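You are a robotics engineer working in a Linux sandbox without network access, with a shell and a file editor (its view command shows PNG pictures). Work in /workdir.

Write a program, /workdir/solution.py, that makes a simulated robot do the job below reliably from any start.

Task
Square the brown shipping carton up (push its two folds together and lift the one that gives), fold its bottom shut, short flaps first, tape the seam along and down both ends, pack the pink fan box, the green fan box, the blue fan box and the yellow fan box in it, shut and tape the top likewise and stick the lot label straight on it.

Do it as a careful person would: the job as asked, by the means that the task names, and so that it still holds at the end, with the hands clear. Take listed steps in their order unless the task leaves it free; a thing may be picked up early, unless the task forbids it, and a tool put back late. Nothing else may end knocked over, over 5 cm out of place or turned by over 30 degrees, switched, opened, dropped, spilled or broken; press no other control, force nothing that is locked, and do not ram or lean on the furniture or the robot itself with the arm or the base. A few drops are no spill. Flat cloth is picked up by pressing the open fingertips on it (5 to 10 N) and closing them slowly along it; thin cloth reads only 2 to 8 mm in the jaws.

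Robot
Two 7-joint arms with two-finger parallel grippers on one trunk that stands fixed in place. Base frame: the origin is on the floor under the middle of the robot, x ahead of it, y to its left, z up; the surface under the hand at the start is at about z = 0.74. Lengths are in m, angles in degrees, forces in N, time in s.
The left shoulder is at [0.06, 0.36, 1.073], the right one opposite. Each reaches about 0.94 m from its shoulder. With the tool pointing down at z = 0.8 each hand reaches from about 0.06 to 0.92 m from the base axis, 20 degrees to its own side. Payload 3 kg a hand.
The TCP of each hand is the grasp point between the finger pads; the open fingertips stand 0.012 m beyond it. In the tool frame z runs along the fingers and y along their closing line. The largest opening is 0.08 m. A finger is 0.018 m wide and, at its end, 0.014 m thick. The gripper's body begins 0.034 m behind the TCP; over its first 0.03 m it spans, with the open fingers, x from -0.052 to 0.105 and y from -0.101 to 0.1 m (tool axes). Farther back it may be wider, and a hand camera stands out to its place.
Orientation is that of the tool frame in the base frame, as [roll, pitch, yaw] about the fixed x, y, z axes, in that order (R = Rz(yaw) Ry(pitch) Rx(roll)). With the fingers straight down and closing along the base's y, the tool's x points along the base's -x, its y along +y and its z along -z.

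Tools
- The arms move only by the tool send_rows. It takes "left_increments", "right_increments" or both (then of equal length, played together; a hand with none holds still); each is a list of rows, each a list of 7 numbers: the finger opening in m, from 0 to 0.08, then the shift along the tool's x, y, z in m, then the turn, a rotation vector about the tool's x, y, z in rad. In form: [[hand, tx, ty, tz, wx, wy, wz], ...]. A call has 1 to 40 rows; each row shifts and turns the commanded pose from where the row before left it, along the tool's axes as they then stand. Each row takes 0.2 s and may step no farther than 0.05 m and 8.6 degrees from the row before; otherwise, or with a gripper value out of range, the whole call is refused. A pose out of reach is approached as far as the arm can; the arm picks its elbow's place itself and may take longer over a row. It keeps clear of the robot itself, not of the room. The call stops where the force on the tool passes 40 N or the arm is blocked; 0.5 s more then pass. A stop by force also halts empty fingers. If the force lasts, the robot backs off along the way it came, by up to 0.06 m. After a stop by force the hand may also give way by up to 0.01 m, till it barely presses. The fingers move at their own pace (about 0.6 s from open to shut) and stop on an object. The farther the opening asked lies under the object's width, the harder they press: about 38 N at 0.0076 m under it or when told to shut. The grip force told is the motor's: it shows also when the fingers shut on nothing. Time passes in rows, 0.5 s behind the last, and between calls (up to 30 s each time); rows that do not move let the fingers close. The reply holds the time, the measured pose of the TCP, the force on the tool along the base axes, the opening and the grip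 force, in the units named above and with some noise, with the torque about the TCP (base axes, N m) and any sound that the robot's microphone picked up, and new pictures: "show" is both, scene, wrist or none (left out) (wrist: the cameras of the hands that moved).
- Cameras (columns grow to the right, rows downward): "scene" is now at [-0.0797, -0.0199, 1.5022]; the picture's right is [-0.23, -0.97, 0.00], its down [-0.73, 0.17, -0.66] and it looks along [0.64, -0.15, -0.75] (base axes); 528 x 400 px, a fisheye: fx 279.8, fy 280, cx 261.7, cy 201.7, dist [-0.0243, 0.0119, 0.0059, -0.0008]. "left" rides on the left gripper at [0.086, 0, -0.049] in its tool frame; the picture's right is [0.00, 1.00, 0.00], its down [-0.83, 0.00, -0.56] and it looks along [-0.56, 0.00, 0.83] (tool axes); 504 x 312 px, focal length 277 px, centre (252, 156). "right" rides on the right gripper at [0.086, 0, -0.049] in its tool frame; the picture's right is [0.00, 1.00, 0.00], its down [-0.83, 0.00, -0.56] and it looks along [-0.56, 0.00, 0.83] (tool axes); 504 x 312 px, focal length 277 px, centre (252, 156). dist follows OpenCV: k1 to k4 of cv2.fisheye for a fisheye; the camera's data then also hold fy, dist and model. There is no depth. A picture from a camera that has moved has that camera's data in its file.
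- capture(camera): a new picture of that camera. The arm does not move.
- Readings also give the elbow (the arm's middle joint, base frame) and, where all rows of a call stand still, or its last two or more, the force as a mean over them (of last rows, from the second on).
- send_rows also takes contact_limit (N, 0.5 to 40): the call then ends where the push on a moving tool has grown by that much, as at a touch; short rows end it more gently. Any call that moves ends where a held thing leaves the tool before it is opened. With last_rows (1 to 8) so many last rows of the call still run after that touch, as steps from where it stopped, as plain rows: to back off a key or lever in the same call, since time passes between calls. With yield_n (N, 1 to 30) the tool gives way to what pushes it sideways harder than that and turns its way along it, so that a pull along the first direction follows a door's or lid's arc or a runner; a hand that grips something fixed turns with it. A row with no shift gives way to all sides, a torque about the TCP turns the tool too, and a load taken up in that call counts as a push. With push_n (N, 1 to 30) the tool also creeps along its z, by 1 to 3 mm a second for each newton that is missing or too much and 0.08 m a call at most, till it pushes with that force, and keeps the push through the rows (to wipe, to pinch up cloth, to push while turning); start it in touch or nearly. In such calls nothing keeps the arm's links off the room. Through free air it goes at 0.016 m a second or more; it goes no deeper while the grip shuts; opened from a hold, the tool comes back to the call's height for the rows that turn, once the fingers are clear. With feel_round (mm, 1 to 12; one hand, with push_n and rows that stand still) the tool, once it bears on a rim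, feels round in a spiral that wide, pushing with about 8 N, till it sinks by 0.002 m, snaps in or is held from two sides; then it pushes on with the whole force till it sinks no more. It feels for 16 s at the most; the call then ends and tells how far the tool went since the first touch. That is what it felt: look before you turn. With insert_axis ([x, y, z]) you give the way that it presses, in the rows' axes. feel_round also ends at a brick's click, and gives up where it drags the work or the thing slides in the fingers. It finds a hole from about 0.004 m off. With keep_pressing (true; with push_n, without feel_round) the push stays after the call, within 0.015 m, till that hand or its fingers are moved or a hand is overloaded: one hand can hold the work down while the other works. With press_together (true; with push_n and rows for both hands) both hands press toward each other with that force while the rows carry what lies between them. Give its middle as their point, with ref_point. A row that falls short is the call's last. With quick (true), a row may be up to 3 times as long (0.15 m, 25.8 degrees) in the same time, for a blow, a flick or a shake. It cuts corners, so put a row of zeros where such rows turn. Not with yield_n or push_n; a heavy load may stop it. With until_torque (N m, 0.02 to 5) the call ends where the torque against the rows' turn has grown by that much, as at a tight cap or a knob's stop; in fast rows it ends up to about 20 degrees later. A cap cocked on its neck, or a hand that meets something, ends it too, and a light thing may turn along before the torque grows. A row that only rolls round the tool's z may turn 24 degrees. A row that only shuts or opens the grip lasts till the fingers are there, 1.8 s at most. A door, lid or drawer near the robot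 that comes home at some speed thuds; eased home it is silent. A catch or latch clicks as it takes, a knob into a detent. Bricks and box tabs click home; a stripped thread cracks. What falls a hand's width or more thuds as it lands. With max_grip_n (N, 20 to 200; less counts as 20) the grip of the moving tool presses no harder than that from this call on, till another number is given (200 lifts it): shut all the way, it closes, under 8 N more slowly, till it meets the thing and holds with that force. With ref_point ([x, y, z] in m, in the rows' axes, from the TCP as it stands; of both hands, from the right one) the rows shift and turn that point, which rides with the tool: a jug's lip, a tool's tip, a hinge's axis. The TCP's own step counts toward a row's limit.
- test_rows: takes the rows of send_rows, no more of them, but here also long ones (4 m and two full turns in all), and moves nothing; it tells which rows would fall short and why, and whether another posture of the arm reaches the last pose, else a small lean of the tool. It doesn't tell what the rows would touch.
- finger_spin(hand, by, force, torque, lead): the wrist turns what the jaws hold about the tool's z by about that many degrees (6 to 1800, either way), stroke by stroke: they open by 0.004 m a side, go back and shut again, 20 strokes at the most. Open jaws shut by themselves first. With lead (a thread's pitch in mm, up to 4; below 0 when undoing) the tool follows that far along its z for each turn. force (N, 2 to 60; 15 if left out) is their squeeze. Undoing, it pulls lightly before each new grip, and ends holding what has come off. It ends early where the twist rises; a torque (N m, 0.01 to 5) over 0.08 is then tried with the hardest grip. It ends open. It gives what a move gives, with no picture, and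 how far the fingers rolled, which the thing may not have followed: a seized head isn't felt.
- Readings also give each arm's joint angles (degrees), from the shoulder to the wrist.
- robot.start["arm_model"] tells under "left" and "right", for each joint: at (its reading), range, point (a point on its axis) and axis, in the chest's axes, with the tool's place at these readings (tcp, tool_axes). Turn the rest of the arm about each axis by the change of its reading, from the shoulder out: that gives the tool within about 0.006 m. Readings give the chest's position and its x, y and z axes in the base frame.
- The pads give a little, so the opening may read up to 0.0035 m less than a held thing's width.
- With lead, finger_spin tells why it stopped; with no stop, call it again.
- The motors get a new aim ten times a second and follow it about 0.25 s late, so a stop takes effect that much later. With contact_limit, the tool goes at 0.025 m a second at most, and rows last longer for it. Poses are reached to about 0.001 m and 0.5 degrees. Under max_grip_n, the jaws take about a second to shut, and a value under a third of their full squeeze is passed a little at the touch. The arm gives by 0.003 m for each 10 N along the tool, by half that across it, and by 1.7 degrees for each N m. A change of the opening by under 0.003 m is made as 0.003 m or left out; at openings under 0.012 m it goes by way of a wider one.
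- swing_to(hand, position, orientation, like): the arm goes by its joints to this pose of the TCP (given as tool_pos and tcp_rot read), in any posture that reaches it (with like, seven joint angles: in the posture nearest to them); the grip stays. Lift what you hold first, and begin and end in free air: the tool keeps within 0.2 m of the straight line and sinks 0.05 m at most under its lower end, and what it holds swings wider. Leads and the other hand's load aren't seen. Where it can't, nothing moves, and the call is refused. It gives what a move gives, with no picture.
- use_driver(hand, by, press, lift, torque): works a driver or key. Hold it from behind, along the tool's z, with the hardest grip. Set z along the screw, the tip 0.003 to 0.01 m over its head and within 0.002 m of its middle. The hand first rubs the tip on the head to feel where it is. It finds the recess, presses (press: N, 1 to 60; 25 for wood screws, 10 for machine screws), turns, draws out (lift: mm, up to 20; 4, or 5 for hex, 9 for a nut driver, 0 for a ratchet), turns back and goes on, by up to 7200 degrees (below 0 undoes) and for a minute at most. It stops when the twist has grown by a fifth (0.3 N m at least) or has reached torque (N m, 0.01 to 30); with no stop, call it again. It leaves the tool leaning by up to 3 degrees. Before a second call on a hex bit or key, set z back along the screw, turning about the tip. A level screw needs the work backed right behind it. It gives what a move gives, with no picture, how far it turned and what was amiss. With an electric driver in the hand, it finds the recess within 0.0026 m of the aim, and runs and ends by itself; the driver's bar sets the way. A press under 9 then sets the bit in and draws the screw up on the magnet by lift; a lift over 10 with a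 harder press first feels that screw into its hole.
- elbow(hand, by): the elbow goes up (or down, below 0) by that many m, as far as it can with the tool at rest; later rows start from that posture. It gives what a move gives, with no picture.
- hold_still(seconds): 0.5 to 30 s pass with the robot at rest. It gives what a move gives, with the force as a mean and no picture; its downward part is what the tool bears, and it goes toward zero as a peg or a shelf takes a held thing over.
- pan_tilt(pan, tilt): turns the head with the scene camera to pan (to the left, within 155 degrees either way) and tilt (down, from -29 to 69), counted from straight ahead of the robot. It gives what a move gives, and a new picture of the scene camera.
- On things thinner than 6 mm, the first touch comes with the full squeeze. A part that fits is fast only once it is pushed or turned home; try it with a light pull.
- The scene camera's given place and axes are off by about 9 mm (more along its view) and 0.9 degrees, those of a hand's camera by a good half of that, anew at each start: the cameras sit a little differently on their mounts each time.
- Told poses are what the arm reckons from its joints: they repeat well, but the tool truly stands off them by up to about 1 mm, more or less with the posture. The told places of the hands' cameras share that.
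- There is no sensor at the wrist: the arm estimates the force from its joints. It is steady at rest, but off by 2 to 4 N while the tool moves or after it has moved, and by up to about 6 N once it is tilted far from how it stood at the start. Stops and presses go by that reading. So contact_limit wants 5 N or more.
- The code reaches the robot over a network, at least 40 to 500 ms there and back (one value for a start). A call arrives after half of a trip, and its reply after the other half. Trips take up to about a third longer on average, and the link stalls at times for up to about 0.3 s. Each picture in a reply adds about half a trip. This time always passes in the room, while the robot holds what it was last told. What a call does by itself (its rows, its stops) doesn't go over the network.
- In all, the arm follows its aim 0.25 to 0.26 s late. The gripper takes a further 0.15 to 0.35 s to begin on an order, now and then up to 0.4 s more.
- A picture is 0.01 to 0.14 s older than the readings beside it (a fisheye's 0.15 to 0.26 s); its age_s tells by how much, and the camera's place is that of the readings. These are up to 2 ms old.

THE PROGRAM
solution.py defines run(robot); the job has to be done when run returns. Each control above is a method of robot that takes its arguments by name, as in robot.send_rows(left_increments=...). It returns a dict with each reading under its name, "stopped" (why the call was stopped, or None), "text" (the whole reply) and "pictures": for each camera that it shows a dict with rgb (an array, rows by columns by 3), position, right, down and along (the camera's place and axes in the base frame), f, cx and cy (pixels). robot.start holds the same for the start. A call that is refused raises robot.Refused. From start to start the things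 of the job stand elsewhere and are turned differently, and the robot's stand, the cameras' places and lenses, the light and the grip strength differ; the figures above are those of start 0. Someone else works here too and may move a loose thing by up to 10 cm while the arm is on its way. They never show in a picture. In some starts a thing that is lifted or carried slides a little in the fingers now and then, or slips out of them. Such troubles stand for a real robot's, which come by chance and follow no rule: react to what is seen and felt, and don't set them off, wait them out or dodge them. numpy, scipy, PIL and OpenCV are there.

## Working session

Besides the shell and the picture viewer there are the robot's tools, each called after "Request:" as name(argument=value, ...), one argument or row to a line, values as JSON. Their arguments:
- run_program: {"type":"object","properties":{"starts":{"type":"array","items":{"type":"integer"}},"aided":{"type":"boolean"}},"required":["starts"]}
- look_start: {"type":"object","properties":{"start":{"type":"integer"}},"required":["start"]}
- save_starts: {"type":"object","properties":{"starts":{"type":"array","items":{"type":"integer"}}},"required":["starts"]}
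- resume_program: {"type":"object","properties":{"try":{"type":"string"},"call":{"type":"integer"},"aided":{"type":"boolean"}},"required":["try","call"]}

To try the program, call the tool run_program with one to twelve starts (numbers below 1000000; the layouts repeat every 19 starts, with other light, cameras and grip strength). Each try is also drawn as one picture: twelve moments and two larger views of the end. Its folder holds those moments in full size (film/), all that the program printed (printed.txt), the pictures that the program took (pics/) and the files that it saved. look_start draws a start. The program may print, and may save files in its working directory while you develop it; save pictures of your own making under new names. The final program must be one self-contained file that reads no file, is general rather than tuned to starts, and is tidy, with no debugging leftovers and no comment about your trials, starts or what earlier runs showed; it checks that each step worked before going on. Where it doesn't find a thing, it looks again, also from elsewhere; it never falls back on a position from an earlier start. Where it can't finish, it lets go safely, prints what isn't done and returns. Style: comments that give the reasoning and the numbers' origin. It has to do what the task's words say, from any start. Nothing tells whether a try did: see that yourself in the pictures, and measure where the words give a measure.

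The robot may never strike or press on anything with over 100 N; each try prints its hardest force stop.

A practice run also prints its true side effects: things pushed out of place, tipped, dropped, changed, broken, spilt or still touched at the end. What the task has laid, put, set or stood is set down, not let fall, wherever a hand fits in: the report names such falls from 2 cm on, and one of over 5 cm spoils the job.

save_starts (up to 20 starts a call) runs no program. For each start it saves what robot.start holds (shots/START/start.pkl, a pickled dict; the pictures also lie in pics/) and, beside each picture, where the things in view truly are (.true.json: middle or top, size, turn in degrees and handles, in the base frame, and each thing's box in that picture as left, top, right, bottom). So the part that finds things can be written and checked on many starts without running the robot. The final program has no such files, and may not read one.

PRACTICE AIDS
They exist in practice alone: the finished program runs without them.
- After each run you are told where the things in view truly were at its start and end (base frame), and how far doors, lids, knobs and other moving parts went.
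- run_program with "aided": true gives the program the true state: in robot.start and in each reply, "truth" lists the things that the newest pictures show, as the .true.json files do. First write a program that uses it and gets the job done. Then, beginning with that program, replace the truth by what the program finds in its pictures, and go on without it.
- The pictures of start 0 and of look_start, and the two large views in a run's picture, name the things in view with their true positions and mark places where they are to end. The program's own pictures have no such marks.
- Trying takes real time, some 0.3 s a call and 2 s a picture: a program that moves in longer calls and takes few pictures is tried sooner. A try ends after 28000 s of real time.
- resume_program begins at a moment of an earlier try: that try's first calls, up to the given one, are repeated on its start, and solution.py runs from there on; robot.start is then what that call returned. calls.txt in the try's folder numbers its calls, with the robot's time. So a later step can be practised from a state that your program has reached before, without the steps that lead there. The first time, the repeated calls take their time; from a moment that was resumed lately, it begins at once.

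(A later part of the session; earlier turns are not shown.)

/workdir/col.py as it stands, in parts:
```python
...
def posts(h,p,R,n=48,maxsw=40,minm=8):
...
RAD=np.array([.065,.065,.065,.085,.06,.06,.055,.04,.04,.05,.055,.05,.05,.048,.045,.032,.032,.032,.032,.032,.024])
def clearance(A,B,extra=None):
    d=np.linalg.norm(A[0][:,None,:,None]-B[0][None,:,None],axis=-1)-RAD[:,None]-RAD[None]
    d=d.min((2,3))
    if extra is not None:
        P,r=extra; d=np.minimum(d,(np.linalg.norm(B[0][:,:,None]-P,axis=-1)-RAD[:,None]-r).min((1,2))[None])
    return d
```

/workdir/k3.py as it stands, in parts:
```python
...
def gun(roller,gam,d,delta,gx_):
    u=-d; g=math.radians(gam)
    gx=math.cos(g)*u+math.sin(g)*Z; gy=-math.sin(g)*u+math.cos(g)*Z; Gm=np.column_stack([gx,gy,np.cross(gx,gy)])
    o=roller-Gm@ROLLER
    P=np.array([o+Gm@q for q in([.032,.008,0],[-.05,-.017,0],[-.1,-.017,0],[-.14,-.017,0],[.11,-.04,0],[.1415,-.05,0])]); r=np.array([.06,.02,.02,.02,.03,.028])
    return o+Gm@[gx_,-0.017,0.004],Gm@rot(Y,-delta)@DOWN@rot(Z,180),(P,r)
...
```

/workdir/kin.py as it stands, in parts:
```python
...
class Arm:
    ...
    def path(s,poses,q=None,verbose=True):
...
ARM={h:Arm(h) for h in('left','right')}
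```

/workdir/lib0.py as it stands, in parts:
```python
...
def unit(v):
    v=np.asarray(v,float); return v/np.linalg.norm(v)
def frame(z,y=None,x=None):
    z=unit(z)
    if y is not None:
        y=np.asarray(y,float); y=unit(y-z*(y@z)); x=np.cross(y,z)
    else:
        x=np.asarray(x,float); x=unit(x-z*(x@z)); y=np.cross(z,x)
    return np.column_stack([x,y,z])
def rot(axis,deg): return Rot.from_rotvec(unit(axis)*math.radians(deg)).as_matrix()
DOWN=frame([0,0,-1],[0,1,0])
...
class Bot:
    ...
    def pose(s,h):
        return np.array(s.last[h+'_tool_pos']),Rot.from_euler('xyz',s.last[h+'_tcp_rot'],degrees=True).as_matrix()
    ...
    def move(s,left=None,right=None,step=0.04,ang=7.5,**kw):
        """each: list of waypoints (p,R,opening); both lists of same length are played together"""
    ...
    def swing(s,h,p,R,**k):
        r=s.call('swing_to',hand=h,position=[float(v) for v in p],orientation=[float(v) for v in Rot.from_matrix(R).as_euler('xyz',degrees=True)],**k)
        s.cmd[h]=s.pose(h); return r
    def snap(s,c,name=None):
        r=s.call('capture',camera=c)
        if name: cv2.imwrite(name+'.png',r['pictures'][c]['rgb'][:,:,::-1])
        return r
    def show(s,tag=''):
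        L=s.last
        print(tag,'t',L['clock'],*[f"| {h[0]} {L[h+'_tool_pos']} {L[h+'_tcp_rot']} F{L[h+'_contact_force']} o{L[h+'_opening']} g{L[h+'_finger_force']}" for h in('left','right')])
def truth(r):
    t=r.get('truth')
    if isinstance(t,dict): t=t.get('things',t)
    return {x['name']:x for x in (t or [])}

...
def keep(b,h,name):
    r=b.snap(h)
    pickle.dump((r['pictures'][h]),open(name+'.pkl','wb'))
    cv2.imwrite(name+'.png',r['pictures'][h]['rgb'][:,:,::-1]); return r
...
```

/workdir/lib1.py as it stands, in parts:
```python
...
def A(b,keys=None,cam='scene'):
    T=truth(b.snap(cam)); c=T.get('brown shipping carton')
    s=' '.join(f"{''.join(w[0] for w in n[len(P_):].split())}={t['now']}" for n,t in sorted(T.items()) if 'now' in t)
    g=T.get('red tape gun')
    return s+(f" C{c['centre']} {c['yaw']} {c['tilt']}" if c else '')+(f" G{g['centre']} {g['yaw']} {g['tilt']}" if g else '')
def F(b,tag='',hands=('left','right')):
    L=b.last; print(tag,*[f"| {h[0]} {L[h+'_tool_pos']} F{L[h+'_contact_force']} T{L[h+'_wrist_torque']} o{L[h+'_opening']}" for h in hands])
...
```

View /workdir/v/a.png

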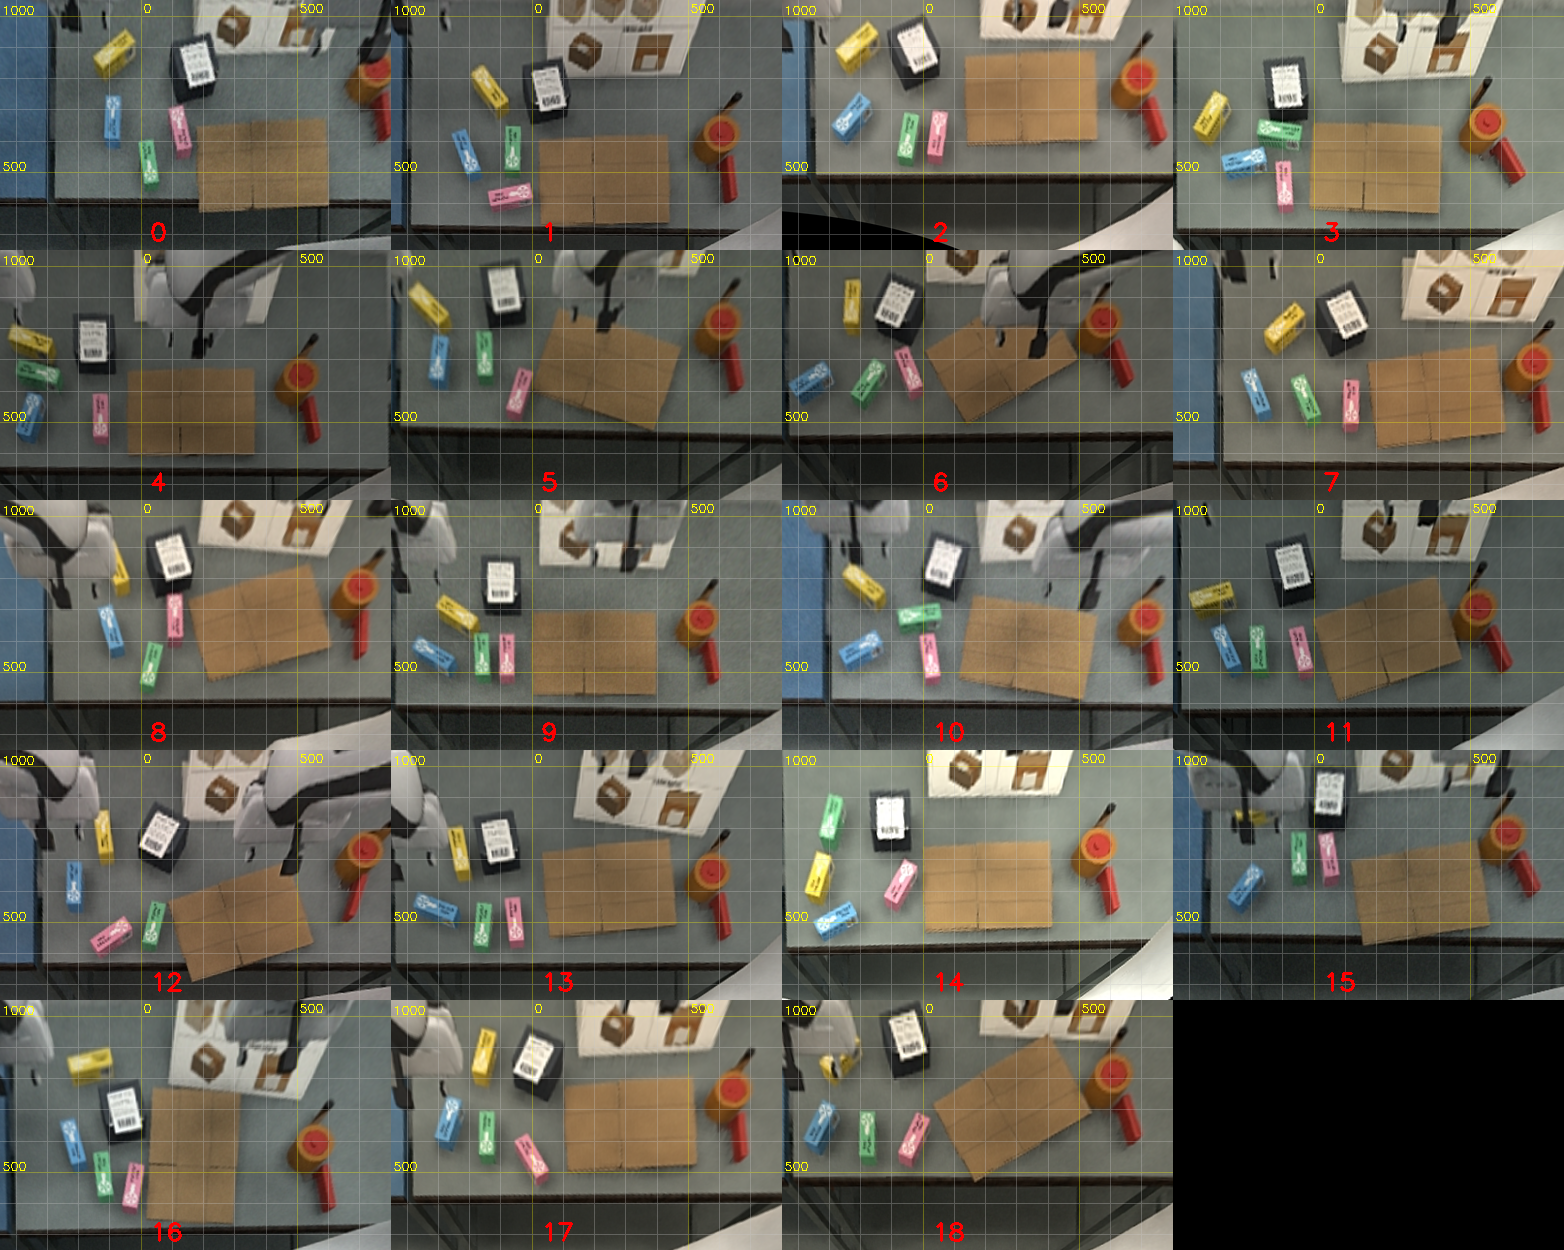

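```bash
cd /workdir && cat > k7.py <<'EOF'
from k3 import *
import itertools
def nat(A,k=4):
    i=np.argsort(A[2])[:k]; return tuple(a[i] for a in A)
def search(c,top,az,gs):
    d=rot(Z,az)@X; f=np.cross(Z,d); C=np.array([*c,top]); Gs=[]
    for e,h,g in ((-.16,-.06,gs),(-.135,-.06,gs),(-.135,.01,gs),(-0.08,.012,gs)):
        p,R,ex=gun(C+d*e+Z*h,g,d,60,-0.126); A=posts('right',p,R,n=180,maxsw=30,minm=5)
        if A is None: return None
        Gs.append((nat(A),ex))
    out=[]
    for e,lean,dirn in itertools.product((0.0,0.04,0.08),(0,20,40),(0,45,135)):
        w=rot(Z,dirn)@(-d)
        z=-Z*math.cos(math.radians(lean))-w*math.sin(math.radians(lean))
        R=frame(z,x=w)
        if dirn==135: R=R
        B=posts('left',C+d*e-z*0.012,R@rot(Z,180) if CAMUP else R,n=180,maxsw=25,minm=5)
        if B is None: out.append(f'e{e} l{lean} d{dirn}: --'); continue
        B=nat(B)
        cl=[clearance(A,B,ex).min() for A,ex in Gs]
        out.append(f'e{e} l{lean} d{dirn}: {min(cl[:3])*1000:.0f}/{cl[3]*1000:.0f} m{B[1].min():.0f}')
    return out
CAMUP=1
for c,top in (([0.47,-0.2],0.93),([0.58,-0.22],0.93),([0.52,-0.25],0.845)):
  for gs in (272,):
    o=search(c,top,270,gs); print(c,top,gs)
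    for i in range(0,27,9): print('   ',' | '.join(o[i:i+9]))
# pick-up
for g,yaw in (([0.69,-0.68],-3),([0.60,-0.5],24),([0.5,-0.54],9),([0.69,-0.55],19),([0.55,-0.58],5),([0.7,-0.72],10),([0.63,-0.70],-15),([0.589,-0.511],10),([0.56,-0.53],30)):
    Gm=rot(Z,yaw); s=''
    for pitch in (0,20,40,60,90):
        nose=np.array([*g,0.74])+Gm@[0.15,-0.017,0]; Q=Gm@rot(Y,pitch)
        p=nose+Q@[-0.276,0,0.032]; A=posts('right',p,Q@rot(Y,-60)@DOWN@rot(Z,180),n=180,maxsw=40,minm=-50)
        s+=' --' if A is None else f' {A[1].max():.0f}(sw{A[2][A[1].argmax()]:.0f})'
    print(g,yaw,s)
EOF
python3 k7.py
```

```text
[0.47, -0.2] 0.93 272
    e0.0 l0 d0: -38/-54 m46 | e0.0 l0 d45: -41/-54 m46 | e0.0 l0 d135: -41/-54 m46 | e0.0 l20 d0: -55/-52 m61 | e0.0 l20 d45: -42/-38 m58 | e0.0 l20 d135: -15/-17 m40 | e0.0 l40 d0: -63/-77 m53 | e0.0 l40 d45: -57/-44 m12 | e0.0 l40 d135: 50/36 m32
    e0.04 l0 d0: -35/-33 m35 | e0.04 l0 d45: -35/-33 m35 | e0.04 l0 d135: -35/-33 m35 | e0.04 l20 d0: -39/-62 m53 | e0.04 l20 d45: -23/-42 m57 | e0.04 l20 d135: 7/-5 m28 | e0.04 l40 d0: -37/-55 m53 | e0.04 l40 d45: -33/-49 m7 | e0.04 l40 d135: 65/59 m17
    e0.08 l0 d0: -25/-46 m22 | e0.08 l0 d45: -28/-48 m22 | e0.08 l0 d135: -28/-48 m22 | e0.08 l20 d0: -24/-53 m44 | e0.08 l20 d45: -11/-31 m47 | e0.08 l20 d135: 16/20 m10 | e0.08 l40 d0: -13/-51 m52 | e0.08 l40 d45: -14/-44 m39 | e0.08 l40 d135: --
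[0.58, -0.22] 0.93 272Traceback (most recent call last):
  File "/workdir/k7.py", line 27, in <module>
    for i in range(0,27,9): print('   ',' | '.join(o[i:i+9]))
                                                   ~^^^^^^^
TypeError: 'NoneType' object is not subscriptable
```

```bash
cd /workdir && cat > k8.py <<'EOF'
from k3 import *
import itertools
NM='up1 up2 up3 elbow f1 f2 f3 f4 f5 w6 W h.25 h.2 h.15 h.11 b1 b2 b3 b4 b5 cam'.split()
def nat(A,k=3):
    i=np.argsort(A[2])[:k]; return tuple(a[i] for a in A)
def who(A,B,ex):
    a=np.vstack([A[0][0],ex[0]]); ra=np.r_[RAD,ex[1]]; b=B[0][0]
    D=np.linalg.norm(a[:,None]-b[None],axis=-1)-ra[:,None]-RAD[None]; i,j=np.unravel_index(D.argmin(),D.shape)
    return D.min(),(NM+'roll hd1 hd2 hd3 blade roller'.split())[i]+'-'+NM[j]
def search(c,top,az,gs):
    d=rot(Z,az)@X; C=np.array([*c,top]); Gs=[]
    for e,h,g in ((-.15,-.06,gs),(-.135,.01,gs),(-0.09,.012,gs)):
        p,R,ex=gun(C+d*e+Z*h,g,d,60,-0.126); A=posts('right',p,R,n=180,maxsw=40,minm=5)
        if A is None: return print('none')
        Gs.append((nat(A),ex))
    print(c,top,gs,'right elbow',Gs[0][0][0][0][3],'W',Gs[0][0][0][0][10],'sw',Gs[0][0][2],'m',Gs[0][0][1])
    for e in (0.0,0.05):
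      for lean,dirn in ((0,45),(30,45),(50,45),(35,90),(50,90),(30,135),(45,135),(45,120)):
        w=rot(Z,dirn)@(-d)
        z=-Z*math.cos(math.radians(lean))-w*math.sin(math.radians(lean))
        B=posts('left',C+d*e-z*0.012,frame(z,x=-w),n=180,maxsw=30,minm=5)
        if B is None: print(f'   e{e} l{lean} d{dirn}: --'); continue
        B=nat(B)
        print(f'   e{e} l{lean} d{dirn}: m{B[1].min():.0f}',*[f'{v*1000:4.0f} {n:12}' for v,n in (who(A,B,ex) for A,ex in Gs)])
for c,top in (([0.47,-0.2],0.93),([0.58,-0.22],0.93),([0.52,-0.25],0.845)):
    search(c,top,270,280)
for g,yaw in (([0.69,-0.68],-3),([0.60,-0.5],24),([0.5,-0.54],9),([0.69,-0.55],19),([0.55,-0.58],5),([0.7,-0.72],10),([0.63,-0.70],-15),([0.589,-0.511],10),([0.56,-0.53],30)):
    Gm=rot(Z,yaw); s=''
    for pitch in (0,20,40,60,90):
        nose=np.array([*g,0.74])+Gm@[0.15,-0.017,0]; Q=Gm@rot(Y,pitch)
        p=nose+Q@[-0.276,0,0.032]; A=posts('right',p,Q@rot(Y,-60)@DOWN@rot(Z,180),n=180,maxsw=40,minm=-50)
        s+=' --' if A is None else f' {A[1].max():.0f}(sw{A[2][A[1].argmax()]:.0f})'
    print(g,yaw,s)
EOF
python3 k8.py
```

```text
[0.47, -0.2] 0.93 280 right elbow [ 0.1567 -0.3094  1.3808] W [ 0.5068 -0.1341  1.3502] sw [0.3946 3.0959 3.9485] m [56.7059 56.9075 56.4822]
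   e0.0 l0 d45: m46  -48 hd3-w6        -43 hd1-w6        -44 hd1-w6      
   e0.0 l30 d45: m43  -19 hd2-w6        -59 roll-w6       -40 roll-w6     
   e0.0 l50 d45: m9  -29 hd2-W         -33 roll-W        -49 blade-b1    
   e0.0 l35 d90: m60   11 hd3-w6         12 hd2-w6        -13 blade-b1    
   e0.0 l50 d90: m62   35 roll-b1        24 blade-b1       -2 blade-b1    
   e0.0 l30 d135: m36    4 b5-w6          18 hd3-f5          5 hd3-f5      
   e0.0 l45 d135: m30   62 b5-w6          71 b5-f5          37 roll-cam    
   e0.0 l45 d120: m43   58 b5-w6          69 blade-b1       38 blade-b1    
   e0.05 l0 d45: m32  -42 b5-w6         -43 hd2-f5        -38 hd1-w6      
   e0.05 l30 d45: m47  -35 hd2-w6        -41 roll-w6       -61 roll-w6     
   e0.05 l50 d45: m13   54 roll-b1        36 blade-b1       -9 blade-b1    
   e0.05 l35 d90: m49   22 b5-w6          33 hd3-f5         16 hd2-w6      
   e0.05 l50 d90: m51   70 b5-w6          66 blade-b1       28 blade-b1    
   e0.05 l30 d135: m19   36 b5-f5          39 b5-f5          22 hd3-f5      
   e0.05 l45 d135: m9   84 b5-f5          89 b5-f5          81 b5-f5       
   e0.05 l45 d120: m28   85 b5-f5          88 b5-f5          73 blade-b1    
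[0.58, -0.22] 0.93 280 right elbow [ 0.2502 -0.2931  1.3299] W [ 0.6159 -0.1514  1.3513] sw [1.6242 2.6194 5.7846] m [30.5409 30.3154 30.733 ]
   e0.0 l0 d45: m12  -47 hd3-w6        -43 hd1-w6        -44 hd1-w6      
   e0.0 l30 d45: m50    5 roll-w6       -38 roll-w6       -25 blade-b1    
   e0.0 l50 d45: m6    5 roll-b1       -13 blade-b1      -49 blade-b1    
   e0.0 l35 d90: m40   16 hd3-w6         16 hd1-w6        -13 blade-b1    
   e0.0 l50 d90: m44   35 roll-b1        24 blade-b1       -2 blade-b1    
   e0.0 l30 d135: --
   e0.0 l45 d135: --
   e0.0 l45 d120: m20   70 b5-w6          69 blade-b1       38 blade-b1    
   e0.05 l0 d45: --
   e0.05 l30 d45: m39   -5 hd1-w6        -33 roll-w6       -45 roll-w6     
   e0.05 l50 d45: m30  -37 hd2-w6        -37 roll-W        -59 roll-w6     
   e0.05 l35 d90: m26   41 b5-w6          49 hd1-w6         21 blade-b1    
   e0.05 l50 d90: m31   76 b5-w6          66 blade-b1       28 blade-b1    
   e0.05 l30 d135: --
   e0.05 l45 d135: --
   e0.05 l45 d120: --
[0.52, -0.25] 0.845 280 right elbow [ 0.198  -0.3097  1.3647] W [ 0.5536 -0.173   1.2691] sw [0.4717 2.9133 3.7972] m [59.1206 58.9291 59.2885]
   e0.0 l0 d45: m22  -48 hd3-w6        -43 hd1-w6        -44 hd1-w6      
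   e0.0 l30 d45: m42  -15 hd2-w6        -58 roll-w6       -39 roll-w6     
   e0.0 l50 d45: m10    5 roll-b1       -13 blade-b1      -49 blade-b1    
   e0.0 l35 d90: m41   11 hd3-w6         12 hd2-w6        -13 blade-b1    
   e0.0 l50 d90: m42   35 roll-b1        24 blade-b1       -2 blade-b1    
   e0.0 l30 d135: m7   10 b5-w6          25 hd3-f5         11 hd2-w6      
   e0.0 l45 d135: --
   e0.0 l45 d120: m19   61 b5-w6          69 blade-b1       38 blade-b1    
   e0.05 l0 d45: --
   e0.05 l30 d45: m40  -28 hd2-w6        -42 roll-w6       -60 roll-w6     
   e0.05 l50 d45: m17   54 roll-b1        36 blade-b1       -9 blade-b1    
   e0.05 l35 d90: m27   27 b5-w6          39 hd3-f5         17 hd1-w6      
   e0.05 l50 d90: m29   70 b5-w6          66 blade-b1       28 blade-b1    
   e0.05 l30 d135: --
   e0.05 l45 d135: --
   e0.05 l45 d120: --
[0.69, -0.68] -3  33(sw22) 54(sw12) 64(sw13) 23(sw0) --
[0.6, -0.5] 24  37(sw36) 33(sw13) 41(sw36) 63(sw34) --
[0.5, -0.54] 9  24(sw40) 28(sw37) 24(sw32) 47(sw39) 19(sw13)
[0.69, -0.55] 19  52(sw27) 48(sw10) 60(sw35) 41(sw2) --
[0.55, -0.58] 5  32(sw38) 33(sw28) 35(sw35) 59(sw38) --
[0.7, -0.72] 10  55(sw4) 64(sw7) 55(sw16) 9(sw1) --
[0.63, -0.7] -15  16(sw8) 47(sw6) 56(sw39) 39(sw0) --
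[0.589, -0.511] 10  32(sw39) 35(sw24) 37(sw36) 62(sw37) --
[0.56, -0.53] 30  38(sw23) 32(sw1) 39(sw40) 57(sw40) 12(sw19)
```

```bash
cd /workdir && cat > lib2.py <<'EOF'
GRIP=np.array([-0.126,-0.017,0.003]); ROLLER=np.array([0.1415,-0.0505,0.0]); DELTA=60
RT=rot(Y,-DELTA)@DOWN@rot(Z,180)
def gunframe(gam,d):
    u=-d; g=math.radians(gam)
    gx=math.cos(g)*u+math.sin(g)*Z; gy=-math.sin(g)*u+math.cos(g)*Z; return np.column_stack([gx,gy,np.cross(gx,gy)])
def gunpose(roller,gam,d,out=0):
    Gm=gunframe(gam,d); p=roller+Gm@(GRIP-ROLLER)
    return p,rot(d,out)@Gm@RT
def G(b,cam='scene'):
    T=truth(b.snap(cam)); g=T.get('red tape gun'); return g and {k:v for k,v in g.items() if k not in('name','size','box')}
def J(b,h): return b.last[h+'_joint angles']
def FR(b,tag): 
    L=b.last; p,R=b.pose('right'); Gm=R@RT.T; print(tag,'roller',p-Gm@(GRIP-ROLLER),'F',L['right_contact_force'],'T',L['right_wrist_torque'],'o',L['right_opening'],'LF',L['left_contact_force'],L.get('heard',''))
def resume(b,h,p,R,o): b.cmd[h]=(p,R); b.open[h]=o
def holder(P,d,dirn,lean,o=0.08):
    w=rot(Z,dirn)@(-d); t=math.radians(lean); R=frame(-Z*math.cos(t)-w*math.sin(t),x=-w)
    return P-R@[-0.009,0,0.012],R,o
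EOF
cat > e12.py <<'EOF'
def run(robot):
    b=Bot(robot)
    C=np.array([0.5395,-0.163,0.929]); d=-unit([0.003,0.244,0])
    b.move(right=([0.55,-0.45,1.1],DOWN,0.06))
    H=lambda h,a=45,l=30:holder(C+d*0.05+Z*h,d,a,l)
    print(J(b,'left'))
    b.move(left=[H(0.12),H(0.07)]); print(J(b,'left'))
    b.move(left=H(0.005),step=0.008); F(b,'h'); print(A(b))
    b.move(left=H(-0.003),step=0.002); F(b,'h'); print(A(b))
    b.move(left=[H(-0.003,54,37),H(-0.003,63,44),H(-0.003,72,48)],ang=3); F(b,'h'); print(A(b),J(b,'left')); keep(b,'scene','hold')
    Gm=rot(Z,10); g0=np.array([0.589,-0.511,0.769])
    R=Gm@RT; h=g0+Gm@GRIP
    b.swing('right',h+Z*0.12,R); print(J(b,'right'))
    b.move(right=[(h+Z*0.04,R,0.05),(h,R,0.05)],step=0.015); keep(b,'right','pre'); F(b,'pre',['right']); print(J(b,'right'))
    b.move(right=[(h,R,0.0)]*4); b.show('grip'); keep(b,'right','grip')
    nose=g0+Gm@[0.1535,-0.017,-0.029]
    for a in (5,15,30,45,60):
        Q=rot(Gm@Y,a); b.move(right=(nose+Z*0.002+Q@(h-nose),Q@R),step=0.012,ang=2.5); F(b,a,['right']); print(G(b))
    keep(b,'right','up'); print(J(b,'right')); keep(b,'scene','ups')
EOF
cat lib0.py lib1.py lib2.py e12.py > solution.py
```

```text
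(no output)
```

Request:
resume_program(
  try="024_start4",
  call=60,
  aided=true,
)

```text
start 4: the program ran to its end; ended at 201 s after 27 calls; force stops 0; side effects: pk gun is still touched; picture: runs/031_start4/film.png
truly, at the start (base frame, m): brown shipping carton middle [0.545, -0.085, 0.742], turned -90.0 degrees; pink fan box middle [0.51, 0.115, 0.759], turned 0.0 degrees; brown shipping carton inside top [0.5, -0.085, 0.828], turned -90.0 degrees; green fan box middle [0.643, 0.307, 0.759], turned 76.0 degrees; blue fan box middle [0.512, 0.334, 0.759], turned 163.0 degrees; yellow fan box middle [0.744, 0.33, 0.759], turned -110.0 degrees; lot label middle [0.695, 0.13, 0.815], turned -90.0 degrees; brown shipping carton left wall middle [0.545, -0.05, 0.749], turned to 2.0 degrees (shut 90.0, open 0.0); brown shipping carton left bottom flap middle [0.455, -0.05, 0.749], turned to 0.0 degrees (shut 90.0, open 0.0); brown shipping carton front bottom flap middle [0.451, -0.085, 0.742], turned to 0.0 degrees (shut 90.0, open 0.0); brown shipping carton left top flap middle [0.635, -0.05, 0.749], turned to 0.0 degrees (shut 90.0, open 0.0); brown shipping carton back wall middle [0.545, -0.255, 0.752], turned to 178.0 degrees (shut 90.0, open 0.0); brown shipping carton front top flap middle [0.639, -0.085, 0.742], turned to 0.0 degrees (shut 90.0, open 0.0); brown shipping carton back bottom flap middle [0.451, -0.255, 0.752], turned to 0.0 degrees (shut 90.0, open 0.0); brown shipping carton back top flap middle [0.639, -0.255, 0.752], turned to 0.0 degrees (shut 90.0, open 0.0); label feeder middle [0.721, 0.13, 0.777], turned -90.0 degrees
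truly, at the end (base frame, m): brown shipping carton middle [0.452, -0.162, 0.876], turned -91.0 degrees; pink fan box middle [0.509, 0.121, 0.759], turned 3.0 degrees; green fan box middle [0.643, 0.307, 0.759], turned 76.0 degrees; blue fan box middle [0.512, 0.334, 0.759], turned 163.0 degrees; yellow fan box middle [0.744, 0.33, 0.759], turned -110.0 degrees; lot label middle [0.695, 0.13, 0.815], turned -90.0 degrees; brown shipping carton front bottom flap middle [0.48, -0.162, 0.96], turned to 40.6 degrees (shut 90.0, open 0.0); brown shipping carton back bottom flap middle [0.598, -0.164, 0.96], turned to 39.9 degrees (shut 90.0, open 0.0); red tape gun middle [0.666, -0.499, 0.876], turned 10.0 degrees; brown shipping carton left bottom flap middle [0.54, -0.084, 0.922], turned to 91.1 degrees (shut 90.0, open 0.0); brown shipping carton right top flap middle [0.538, -0.285, 0.787], turned to -0.0 degrees (shut 90.0, open 0.0); brown shipping carton left wall middle [0.541, -0.041, 0.876], turned to 89.9 degrees (shut 90.0, open 0.0); brown shipping carton back top flap middle [0.626, -0.164, 0.783], turned to 0.3 degrees (shut 90.0, open 0.0)
truly, parts that move: brown shipping carton left wall turns from 90 (shut) to 0 (open) degrees: 2 at the start, 2 to 89.9 on the way, 89.9 at the end; brown shipping carton left bottom flap turns from 90 (shut) to 0 (open) degrees: 0 at the start, 0 to 91.1 on the way, 91.1 at the end; brown shipping carton front bottom flap turns from 90 (shut) to 0 (open) degrees: 0 at the start, 0 to 40.6 on the way, 40.6 at the end; brown shipping carton left top flap turns from 90 (shut) to 0 (open) degrees: 0 at the start, 0 to 0 on the way, 0 at the end; brown shipping carton back wall turns from 90 (shut) to 0 (open) degrees: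 178 at the start, 90.1 to 178 on the way, 90.1 at the end; brown shipping carton front top flap turns from 90 (shut) to 0 (open) degrees: 0 at the start, 0 to 1.3 on the way, 1.3 at the end; brown shipping carton back bottom flap turns from 90 (shut) to 0 (open) degrees: 0 at the start, 0 to 39.9 on the way, 39.9 at the end; brown shipping carton back top flap turns from 90 (shut) to 0 (open) degrees: 0 at the start, 0 to 0.3 on the way, 0.3 at the end
.5515, -0.4504, 1.1] F[0.2, -1.3, -1.0] T[0.2, 0.12, -0.05] o0.0599
bbf=39.9 bw=90.1 fbf=40.6 lbf=91.1 lw=89.9 rbf=91.4 C[0.452, -0.162, 0.876] -91.0 90 G[0.589, -0.511, 0.769] 10.0 0
h | l [0.5051, -0.2283, 1.0021] F[1.0, 3.2, -1.1] T[-0.34, 0.02, 0.04] o0.0801 | r [0.5513, -0.4504, 1.1] F[0.0, -0.9, -0.9] T[0.18, 0.14, 0.03] o0.0599
bbf=39.9 bw=90.1 fbf=40.6 lbf=91.1 lw=89.9 C[0.452, -0.162, 0.876] -91.0 90 G[0.589, -0.511, 0.769] 10.0 0
STOP None ['left hand out of reach, approached as far as the arm can: row 1 (row 1: joint 7 at its end (1 is at the shoulder); short by 0.0 m and 3.0 degrees)']
h | l [0.5052, -0.2282, 1.0023] F[0.7, 3.2, -1.2] T[-0.35, -0.02, 0.04] o0.0801 | r [0.5514, -0.4503, 1.1001] F[0.2, -0.7, -1.0] T[0.16, 0.15, 0.03] o0.0599
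bbf=39.9 bw=90.1 fbf=40.6 lbf=91.1 lw=89.9 C[0.452, -0.162, 0.876] -91.0 90 G[0.589, -0.511, 0.769] 10.0 0 [112.8, 65.8, -81.4, 98.9, 89.8, 54.8, 118.6]
[-19.9, 2.1, -14.5, 154.9, 121.2, 46.0, 23.3]
pre | r [0.4686, -0.5498, 0.7722] F[-0.3, -0.4, -1.1] T[0.43, 0.08, 0.07] o0.0501
[-21.5, 26.3, -13.8, 148.0, 131.5, 60.1, 10.2]
grip t 185.0 | l [0.5052, -0.2282, 1.0023] [-171.2, -30.4, -72.5] F[0.3, 5.0, -1.9] o0.0801 g0.1 | r [0.4684, -0.5499, 0.7723] [179.7, -60.0, 10.1] F[-0.9, -1.1, -0.7] o0.0221 g42.9
5 | r [0.4713, -0.5486, 0.7976] F[-1.8, 0.1, -3.5] T[0.17, 0.1, 0.2] o0.0221
{'centre': [0.592, -0.511, 0.783], 'yaw': 10.0, 'tilt': 5, 'foot_top_z': [0.739, 0.826], 'handles': [[0.503, -0.543, 0.791]]}
15 | r [0.486, -0.546, 0.8448] F[0.3, -1.2, -5.0] T[0.26, 0.49, 0.1] o0.0221
{'centre': [0.601, -0.509, 0.808], 'yaw': 10.0, 'tilt': 16, 'foot_top_z': [0.738, 0.877], 'handles': [[0.516, -0.541, 0.833]]}
30 | r [0.5214, -0.54, 0.9098] F[-0.8, -0.1, -4.8] T[-0.08, 0.53, -0.06] o0.0221
{'centre': [0.623, -0.505, 0.841], 'yaw': 10.0, 'tilt': 31, 'foot_top_z': [0.736, 0.946], 'handles': [[0.547, -0.536, 0.89]]}
45 | r [0.5708, -0.5322, 0.9624] F[-0.8, -1.2, -5.5] T[0.21, 0.43, 0.01] o0.0221
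{'centre': [0.652, -0.501, 0.87], 'yaw': 10.0, 'tilt': 46, 'foot_top_z': [0.74, 1.001], 'handles': [[0.591, -0.529, 0.937]]}
STOP None ['right hand out of reach, approached as far as the arm can: row 3 (row 3: the arm would meet the other arm; short by 0.004 m and 1.0 degrees)']
60 | r [0.5943, -0.5282, 0.9764] F[0.0, 0.3, -6.2] T[-0.01, 0.17, 0.12] o0.0221
{'centre': [0.666, -0.499, 0.876], 'yaw': 10.0, 'tilt': 51, 'foot_top_z': [0.738, 1.014], 'handles': [[0.612, -0.526, 0.949]]}
[59.6, 33.1, -82.3, 125.7, 50.2, 51.8, 118.3]
```

```bash
cd /workdir && cat > k9.py <<'EOF'
from kin import *
exec(open('lib0.py').read()); exec(open('lib2.py').read())
A=ARM['right']
for c,top,az in (([0.54,-0.163],0.93,270),([0.47,-0.28],0.93,270),([0.58,-0.23],0.93,270),([0.58,-0.23],0.93,255),([0.5,-0.28],0.845,255)):
    C=np.array([*c,top]); d=rot(Z,az)@X; print(c,top,az)
    q=np.radians([20,10,0,100,0,70,-160])
    P=[gunpose(C+d*e+Z*h,g,d) for e,h,g in ((-.135,-.06,280),(-.135,.01,280),(0,.012,280),(.135,.01,312),(.135,-.06,312))]
    A.path(P,q)
print('pick')
for g,yaw in (([0.589,-0.511],10),([0.69,-0.68],-3),([0.5,-0.54],9),([0.60,-0.5],24),([0.63,-0.70],-15)):
    Gm=rot(Z,yaw); nose=np.array([*g,0.74])+Gm@[0.15,-0.017,0]; P=[]
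    for pitch in (60,45,30,15,0):
        Q=Gm@rot(Y,pitch); P.append((nose+Q@[-0.276,0,0.032],Q@RT))
    print(g,yaw); A.path(P,np.radians([0,10,0,100,0,70,-180]))
EOF
python3 k9.py
```

```text
[0.54, -0.163] 0.93 270
0 [ 0.543 -0.041  1.139] [  19   19    8   83   19  101 -156] err 0mm 0deg elbow [ 0.23 -0.29  1.35] wrist [ 0.58 -0.12  1.35] 
1 [ 0.543 -0.041  1.209] [  18   20    9   71   19  111 -152] err 0mm 0deg elbow [ 0.23 -0.29  1.34] wrist [ 0.58 -0.12  1.42] 
2 [ 0.543 -0.176  1.211] [   8   11    7   83   16  113 -165] err 0mm 0deg elbow [ 0.2  -0.33  1.37] wrist [ 0.57 -0.24  1.43] 
3 [ 0.543 -0.452  1.161] [ -32   16   12   87   23  121 -207] err 0mm 0deg elbow [ 0.21 -0.43  1.35] wrist [ 0.58 -0.57  1.35] 
4 [ 0.543 -0.452  1.091] [ -47   19   30   95   17  110 -207] err 0mm 0deg elbow [ 0.21 -0.46  1.35] wrist [ 0.58 -0.57  1.28] 
[0.47, -0.28] 0.93 270
0 [ 0.473 -0.158  1.139] [  17   -2    1  109   17   99 -166] err 0mm 0deg elbow [ 0.13 -0.34  1.39] wrist [ 0.5  -0.22  1.35] 
1 [ 0.473 -0.158  1.209] [  17   -2    0   99   18  109 -164] err 0mm 0deg elbow [ 0.13 -0.34  1.39] wrist [ 0.5  -0.22  1.42] 
2 [ 0.473 -0.293  1.211] [  12   -6   -8  103   11  112 -177] err 0mm 0deg elbow [ 0.11 -0.36  1.4 ] wrist [ 0.5  -0.34  1.43] 
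3 [ 0.473 -0.569  1.161] [ -60   17   30   88   11  125 -209] err 0mm 7deg elbow [ 0.18 -0.48  1.36] wrist [ 0.52 -0.67  1.36] 
4 [ 0.473 -0.569  1.091] [ -89   32   68   96   -2  114 -204] err 0mm 0deg elbow [ 0.14 -0.55  1.32] wrist [ 0.51 -0.69  1.28] 
[0.58, -0.23] 0.93 270
0 [ 0.583 -0.108  1.139] [  14   21    6   79   17  105 -162] err 0mm 0deg elbow [ 0.24 -0.31  1.34] wrist [ 0.61 -0.17  1.35] 
1 [ 0.583 -0.108  1.209] [  12   24    9   65   17  116 -158] err 0mm 0deg elbow [ 0.26 -0.31  1.33] wrist [ 0.62 -0.18  1.42] 
2 [ 0.583 -0.243  1.211] [  -2   17   11   74   11  117 -171] err 0mm 0deg elbow [ 0.23 -0.35  1.35] wrist [ 0.61 -0.3   1.43] 
3 [ 0.583 -0.519  1.161] [ -53   37   43   65    8  126 -197] err 0mm 0deg elbow [ 0.25 -0.52  1.29] wrist [ 0.61 -0.65  1.34] 
4 [ 0.583 -0.519  1.091] [ -68   48   66   76   -6  117 -189] err 0mm 0deg elbow [ 0.23 -0.57  1.26] wrist [ 0.61 -0.66  1.27] 
[0.58, -0.23] 0.93 255
0 [ 0.614 -0.113  1.139] [  13   23    3   77   22  101 -151] err 0mm 0deg elbow [ 0.25 -0.31  1.33] wrist [ 0.63 -0.2   1.35] 
1 [ 0.614 -0.113  1.209] [  12   25    5   64   23  111 -147] err 0mm 0deg elbow [ 0.26 -0.31  1.32] wrist [ 0.63 -0.21  1.41] 
2 [ 0.579 -0.244  1.211] [   3   12    2   82   19  111 -160] err 0mm 0deg elbow [ 0.21 -0.35  1.37] wrist [ 0.59 -0.32  1.42] 
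3 [ 0.508 -0.51   1.161] [ -28   10   -4   95   28  117 -205] err 0mm 0deg elbow [ 0.18 -0.43  1.37] wrist [ 0.51 -0.63  1.35] 
4 [ 0.508 -0.51   1.091] [ -37   12    7  103   26  108 -208] err 0mm 0deg elbow [ 0.18 -0.44  1.37] wrist [ 0.51 -0.63  1.28] 
[0.5, -0.28] 0.845 255
0 [ 0.534 -0.163  1.054] [  14    8    1  110   22   85 -160] err 0mm 0deg elbow [ 0.18 -0.33  1.37] wrist [ 0.55 -0.24  1.27] 
1 [ 0.534 -0.163  1.124] [  13    5    1  103   22   94 -157] err 0mm 0deg elbow [ 0.17 -0.33  1.38] wrist [ 0.55 -0.24  1.33] 
2 [ 0.499 -0.294  1.126] [   6   -3   -6  113   16   97 -169] err 0mm 0deg elbow [ 0.12 -0.36  1.39] wrist [ 0.51 -0.36  1.34] 
3 [ 0.428 -0.56   1.076] [ -26    6  -14  112   21  109 -209] err 0mm 10deg elbow [ 0.15 -0.43  1.38] wrist [ 0.44 -0.67  1.27] 
4 [ 0.428 -0.56   1.006] [ -62   11   24  117   17   98 -209] err 0mm 8deg elbow [ 0.15 -0.46  1.37] wrist [ 0.44 -0.67  1.2 ] 
pick
[0.589, -0.511] 10
0 [ 0.631 -0.521  0.995] [ -30   13   14  114   -4   54 -203] err 0mm 0deg elbow [ 0.2  -0.41  1.36] wrist [ 0.55 -0.5   1.2 ] 
1 [ 0.57  -0.532  0.958] [ -61    4   42  138   10   27 -209] err 0mm 10deg elbow [ 0.15 -0.41  1.38] wrist [ 0.44 -0.5   1.14] 
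2 [ 0.52  -0.54   0.906] [-104   25   69  150  -42    0 -189] err 0mm 0deg elbow [ 0.1  -0.54  1.35] wrist [ 0.34 -0.56  1.04] 
3 [ 0.485 -0.547  0.842] [ -74   32   28  153  -47  -33 -196] err 7mm 2deg elbow [ 0.16 -0.57  1.3 ] wrist [ 0.28 -0.56  0.93] <<<<
4 [ 0.468 -0.55   0.772] [ -80   57   24  149  -50  -33 -209] err 74mm 21deg elbow [ 0.15 -0.66  1.18] wrist [ 0.24 -0.53  0.82] <<<<
[0.69, -0.68] -3
0 [ 0.729 -0.699  0.995] [ -49   47   36   67  -27   74 -192] err 0mm 0deg elbow [ 0.28 -0.54  1.24] wrist [ 0.64 -0.68  1.2 ] 
1 [ 0.667 -0.696  0.958] [ -78   41   55  102  -38   44 -185] err 0mm 0deg elbow [ 0.18 -0.58  1.28] wrist [ 0.53 -0.68  1.14] 
2 [ 0.616 -0.693  0.906] [ -93   47   59  118  -60   19 -174] err 0mm 0deg elbow [ 0.12 -0.62  1.26] wrist [ 0.44 -0.69  1.04] 
3 [ 0.581 -0.691  0.842] [ -96   59   52  114 -115    2 -133] err 0mm 0deg elbow [ 0.09 -0.66  1.19] wrist [ 0.39 -0.75  0.95] 
4 [ 0.563 -0.69   0.772] [-112   95   61  110 -148    7 -135] err 0mm 0deg elbow [ 0.01 -0.68  1.01] wrist [ 0.35 -0.74  0.82] 
[0.5, -0.54] 9
0 [ 0.542 -0.551  0.995] [ -16    0   -5  130    0   50 -209] err 0mm 2deg elbow [ 0.14 -0.39  1.39] wrist [ 0.46 -0.52  1.2 ] 
1 [ 0.48  -0.56   0.958] [  33  -16  -63  150  -12   26 -209] err 0mm 0deg elbow [ 0.06 -0.45  1.39] wrist [ 0.35 -0.54  1.14] 
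2 [ 0.431 -0.568  0.906] [  45  -36  -98  158  -67    9 -182] err 0mm 0deg elbow [-0.02 -0.56  1.32] wrist [ 0.25 -0.59  1.04] 
3 [ 0.396 -0.574  0.842] [  78  -33 -143  162  -57  -30 -205] err 0mm 0deg elbow [ 0.06 -0.59  1.3 ] wrist [ 0.19 -0.57  0.93] 
4 [ 0.378 -0.577  0.772] [  82  -57 -158  153  -65  -33 -209] err 52mm 17deg elbow [ 0.04 -0.67  1.18] wrist [ 0.15 -0.55  0.82] <<<<
[0.6, -0.5] 24
0 [ 0.643 -0.499  0.995] [ -42   15   30  113   -9   54 -209] err 0mm 2deg elbow [ 0.2  -0.43  1.36] wrist [ 0.56 -0.49  1.2 ] 
1 [ 0.586 -0.525  0.958] [ -99   32   80  132  -36   36 -200] err 0mm 0deg elbow [ 0.11 -0.55  1.33] wrist [ 0.45 -0.55  1.14] 
2 [ 0.54  -0.545  0.906] [-112   55   77  140  -70   26 -189] err 0mm 0deg elbow [ 0.03 -0.64  1.24] wrist [ 0.37 -0.61  1.04] 
3 [ 0.508 -0.56   0.842] [-113   65   60  141  -86    7 -190] err 0mm 0deg elbow [ 0.01 -0.67  1.17] wrist [ 0.31 -0.63  0.93] 
4 [ 0.492 -0.567  0.772] [-104   74   42  127 -109  -17 -180] err 0mm 0deg elbow [ 0.03 -0.68  1.1 ] wrist [ 0.29 -0.66  0.8 ] 
[0.63, -0.7] -15
0 [ 0.664 -0.727  0.995] [ -51   34   25   84  -15   65 -188] err 0mm 0deg elbow [ 0.24 -0.52  1.29] wrist [ 0.58 -0.69  1.2 ] 
1 [ 0.604 -0.711  0.958] [ -75   25   43  115  -21   33 -185] err 0mm 0deg elbow [ 0.16 -0.53  1.33] wrist [ 0.47 -0.67  1.14] 
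2 [ 0.555 -0.698  0.906] [ -87   28   45  131  -47    4 -169] err 0mm 0deg elbow [ 0.13 -0.56  1.32] wrist [ 0.38 -0.67  1.04] 
3 [ 0.521 -0.688  0.842] [ -54   33    7  139  -36  -33 -177] err 11mm 3deg elbow [ 0.21 -0.55  1.29] wrist [ 0.32 -0.64  0.93] <<<<
4 [ 0.504 -0.684  0.772] [ -80   58   29  139  -27  -33 -209] err 88mm 23deg elbow [ 0.15 -0.65  1.18] wrist [ 0.29 -0.57  0.82] <<<<
```

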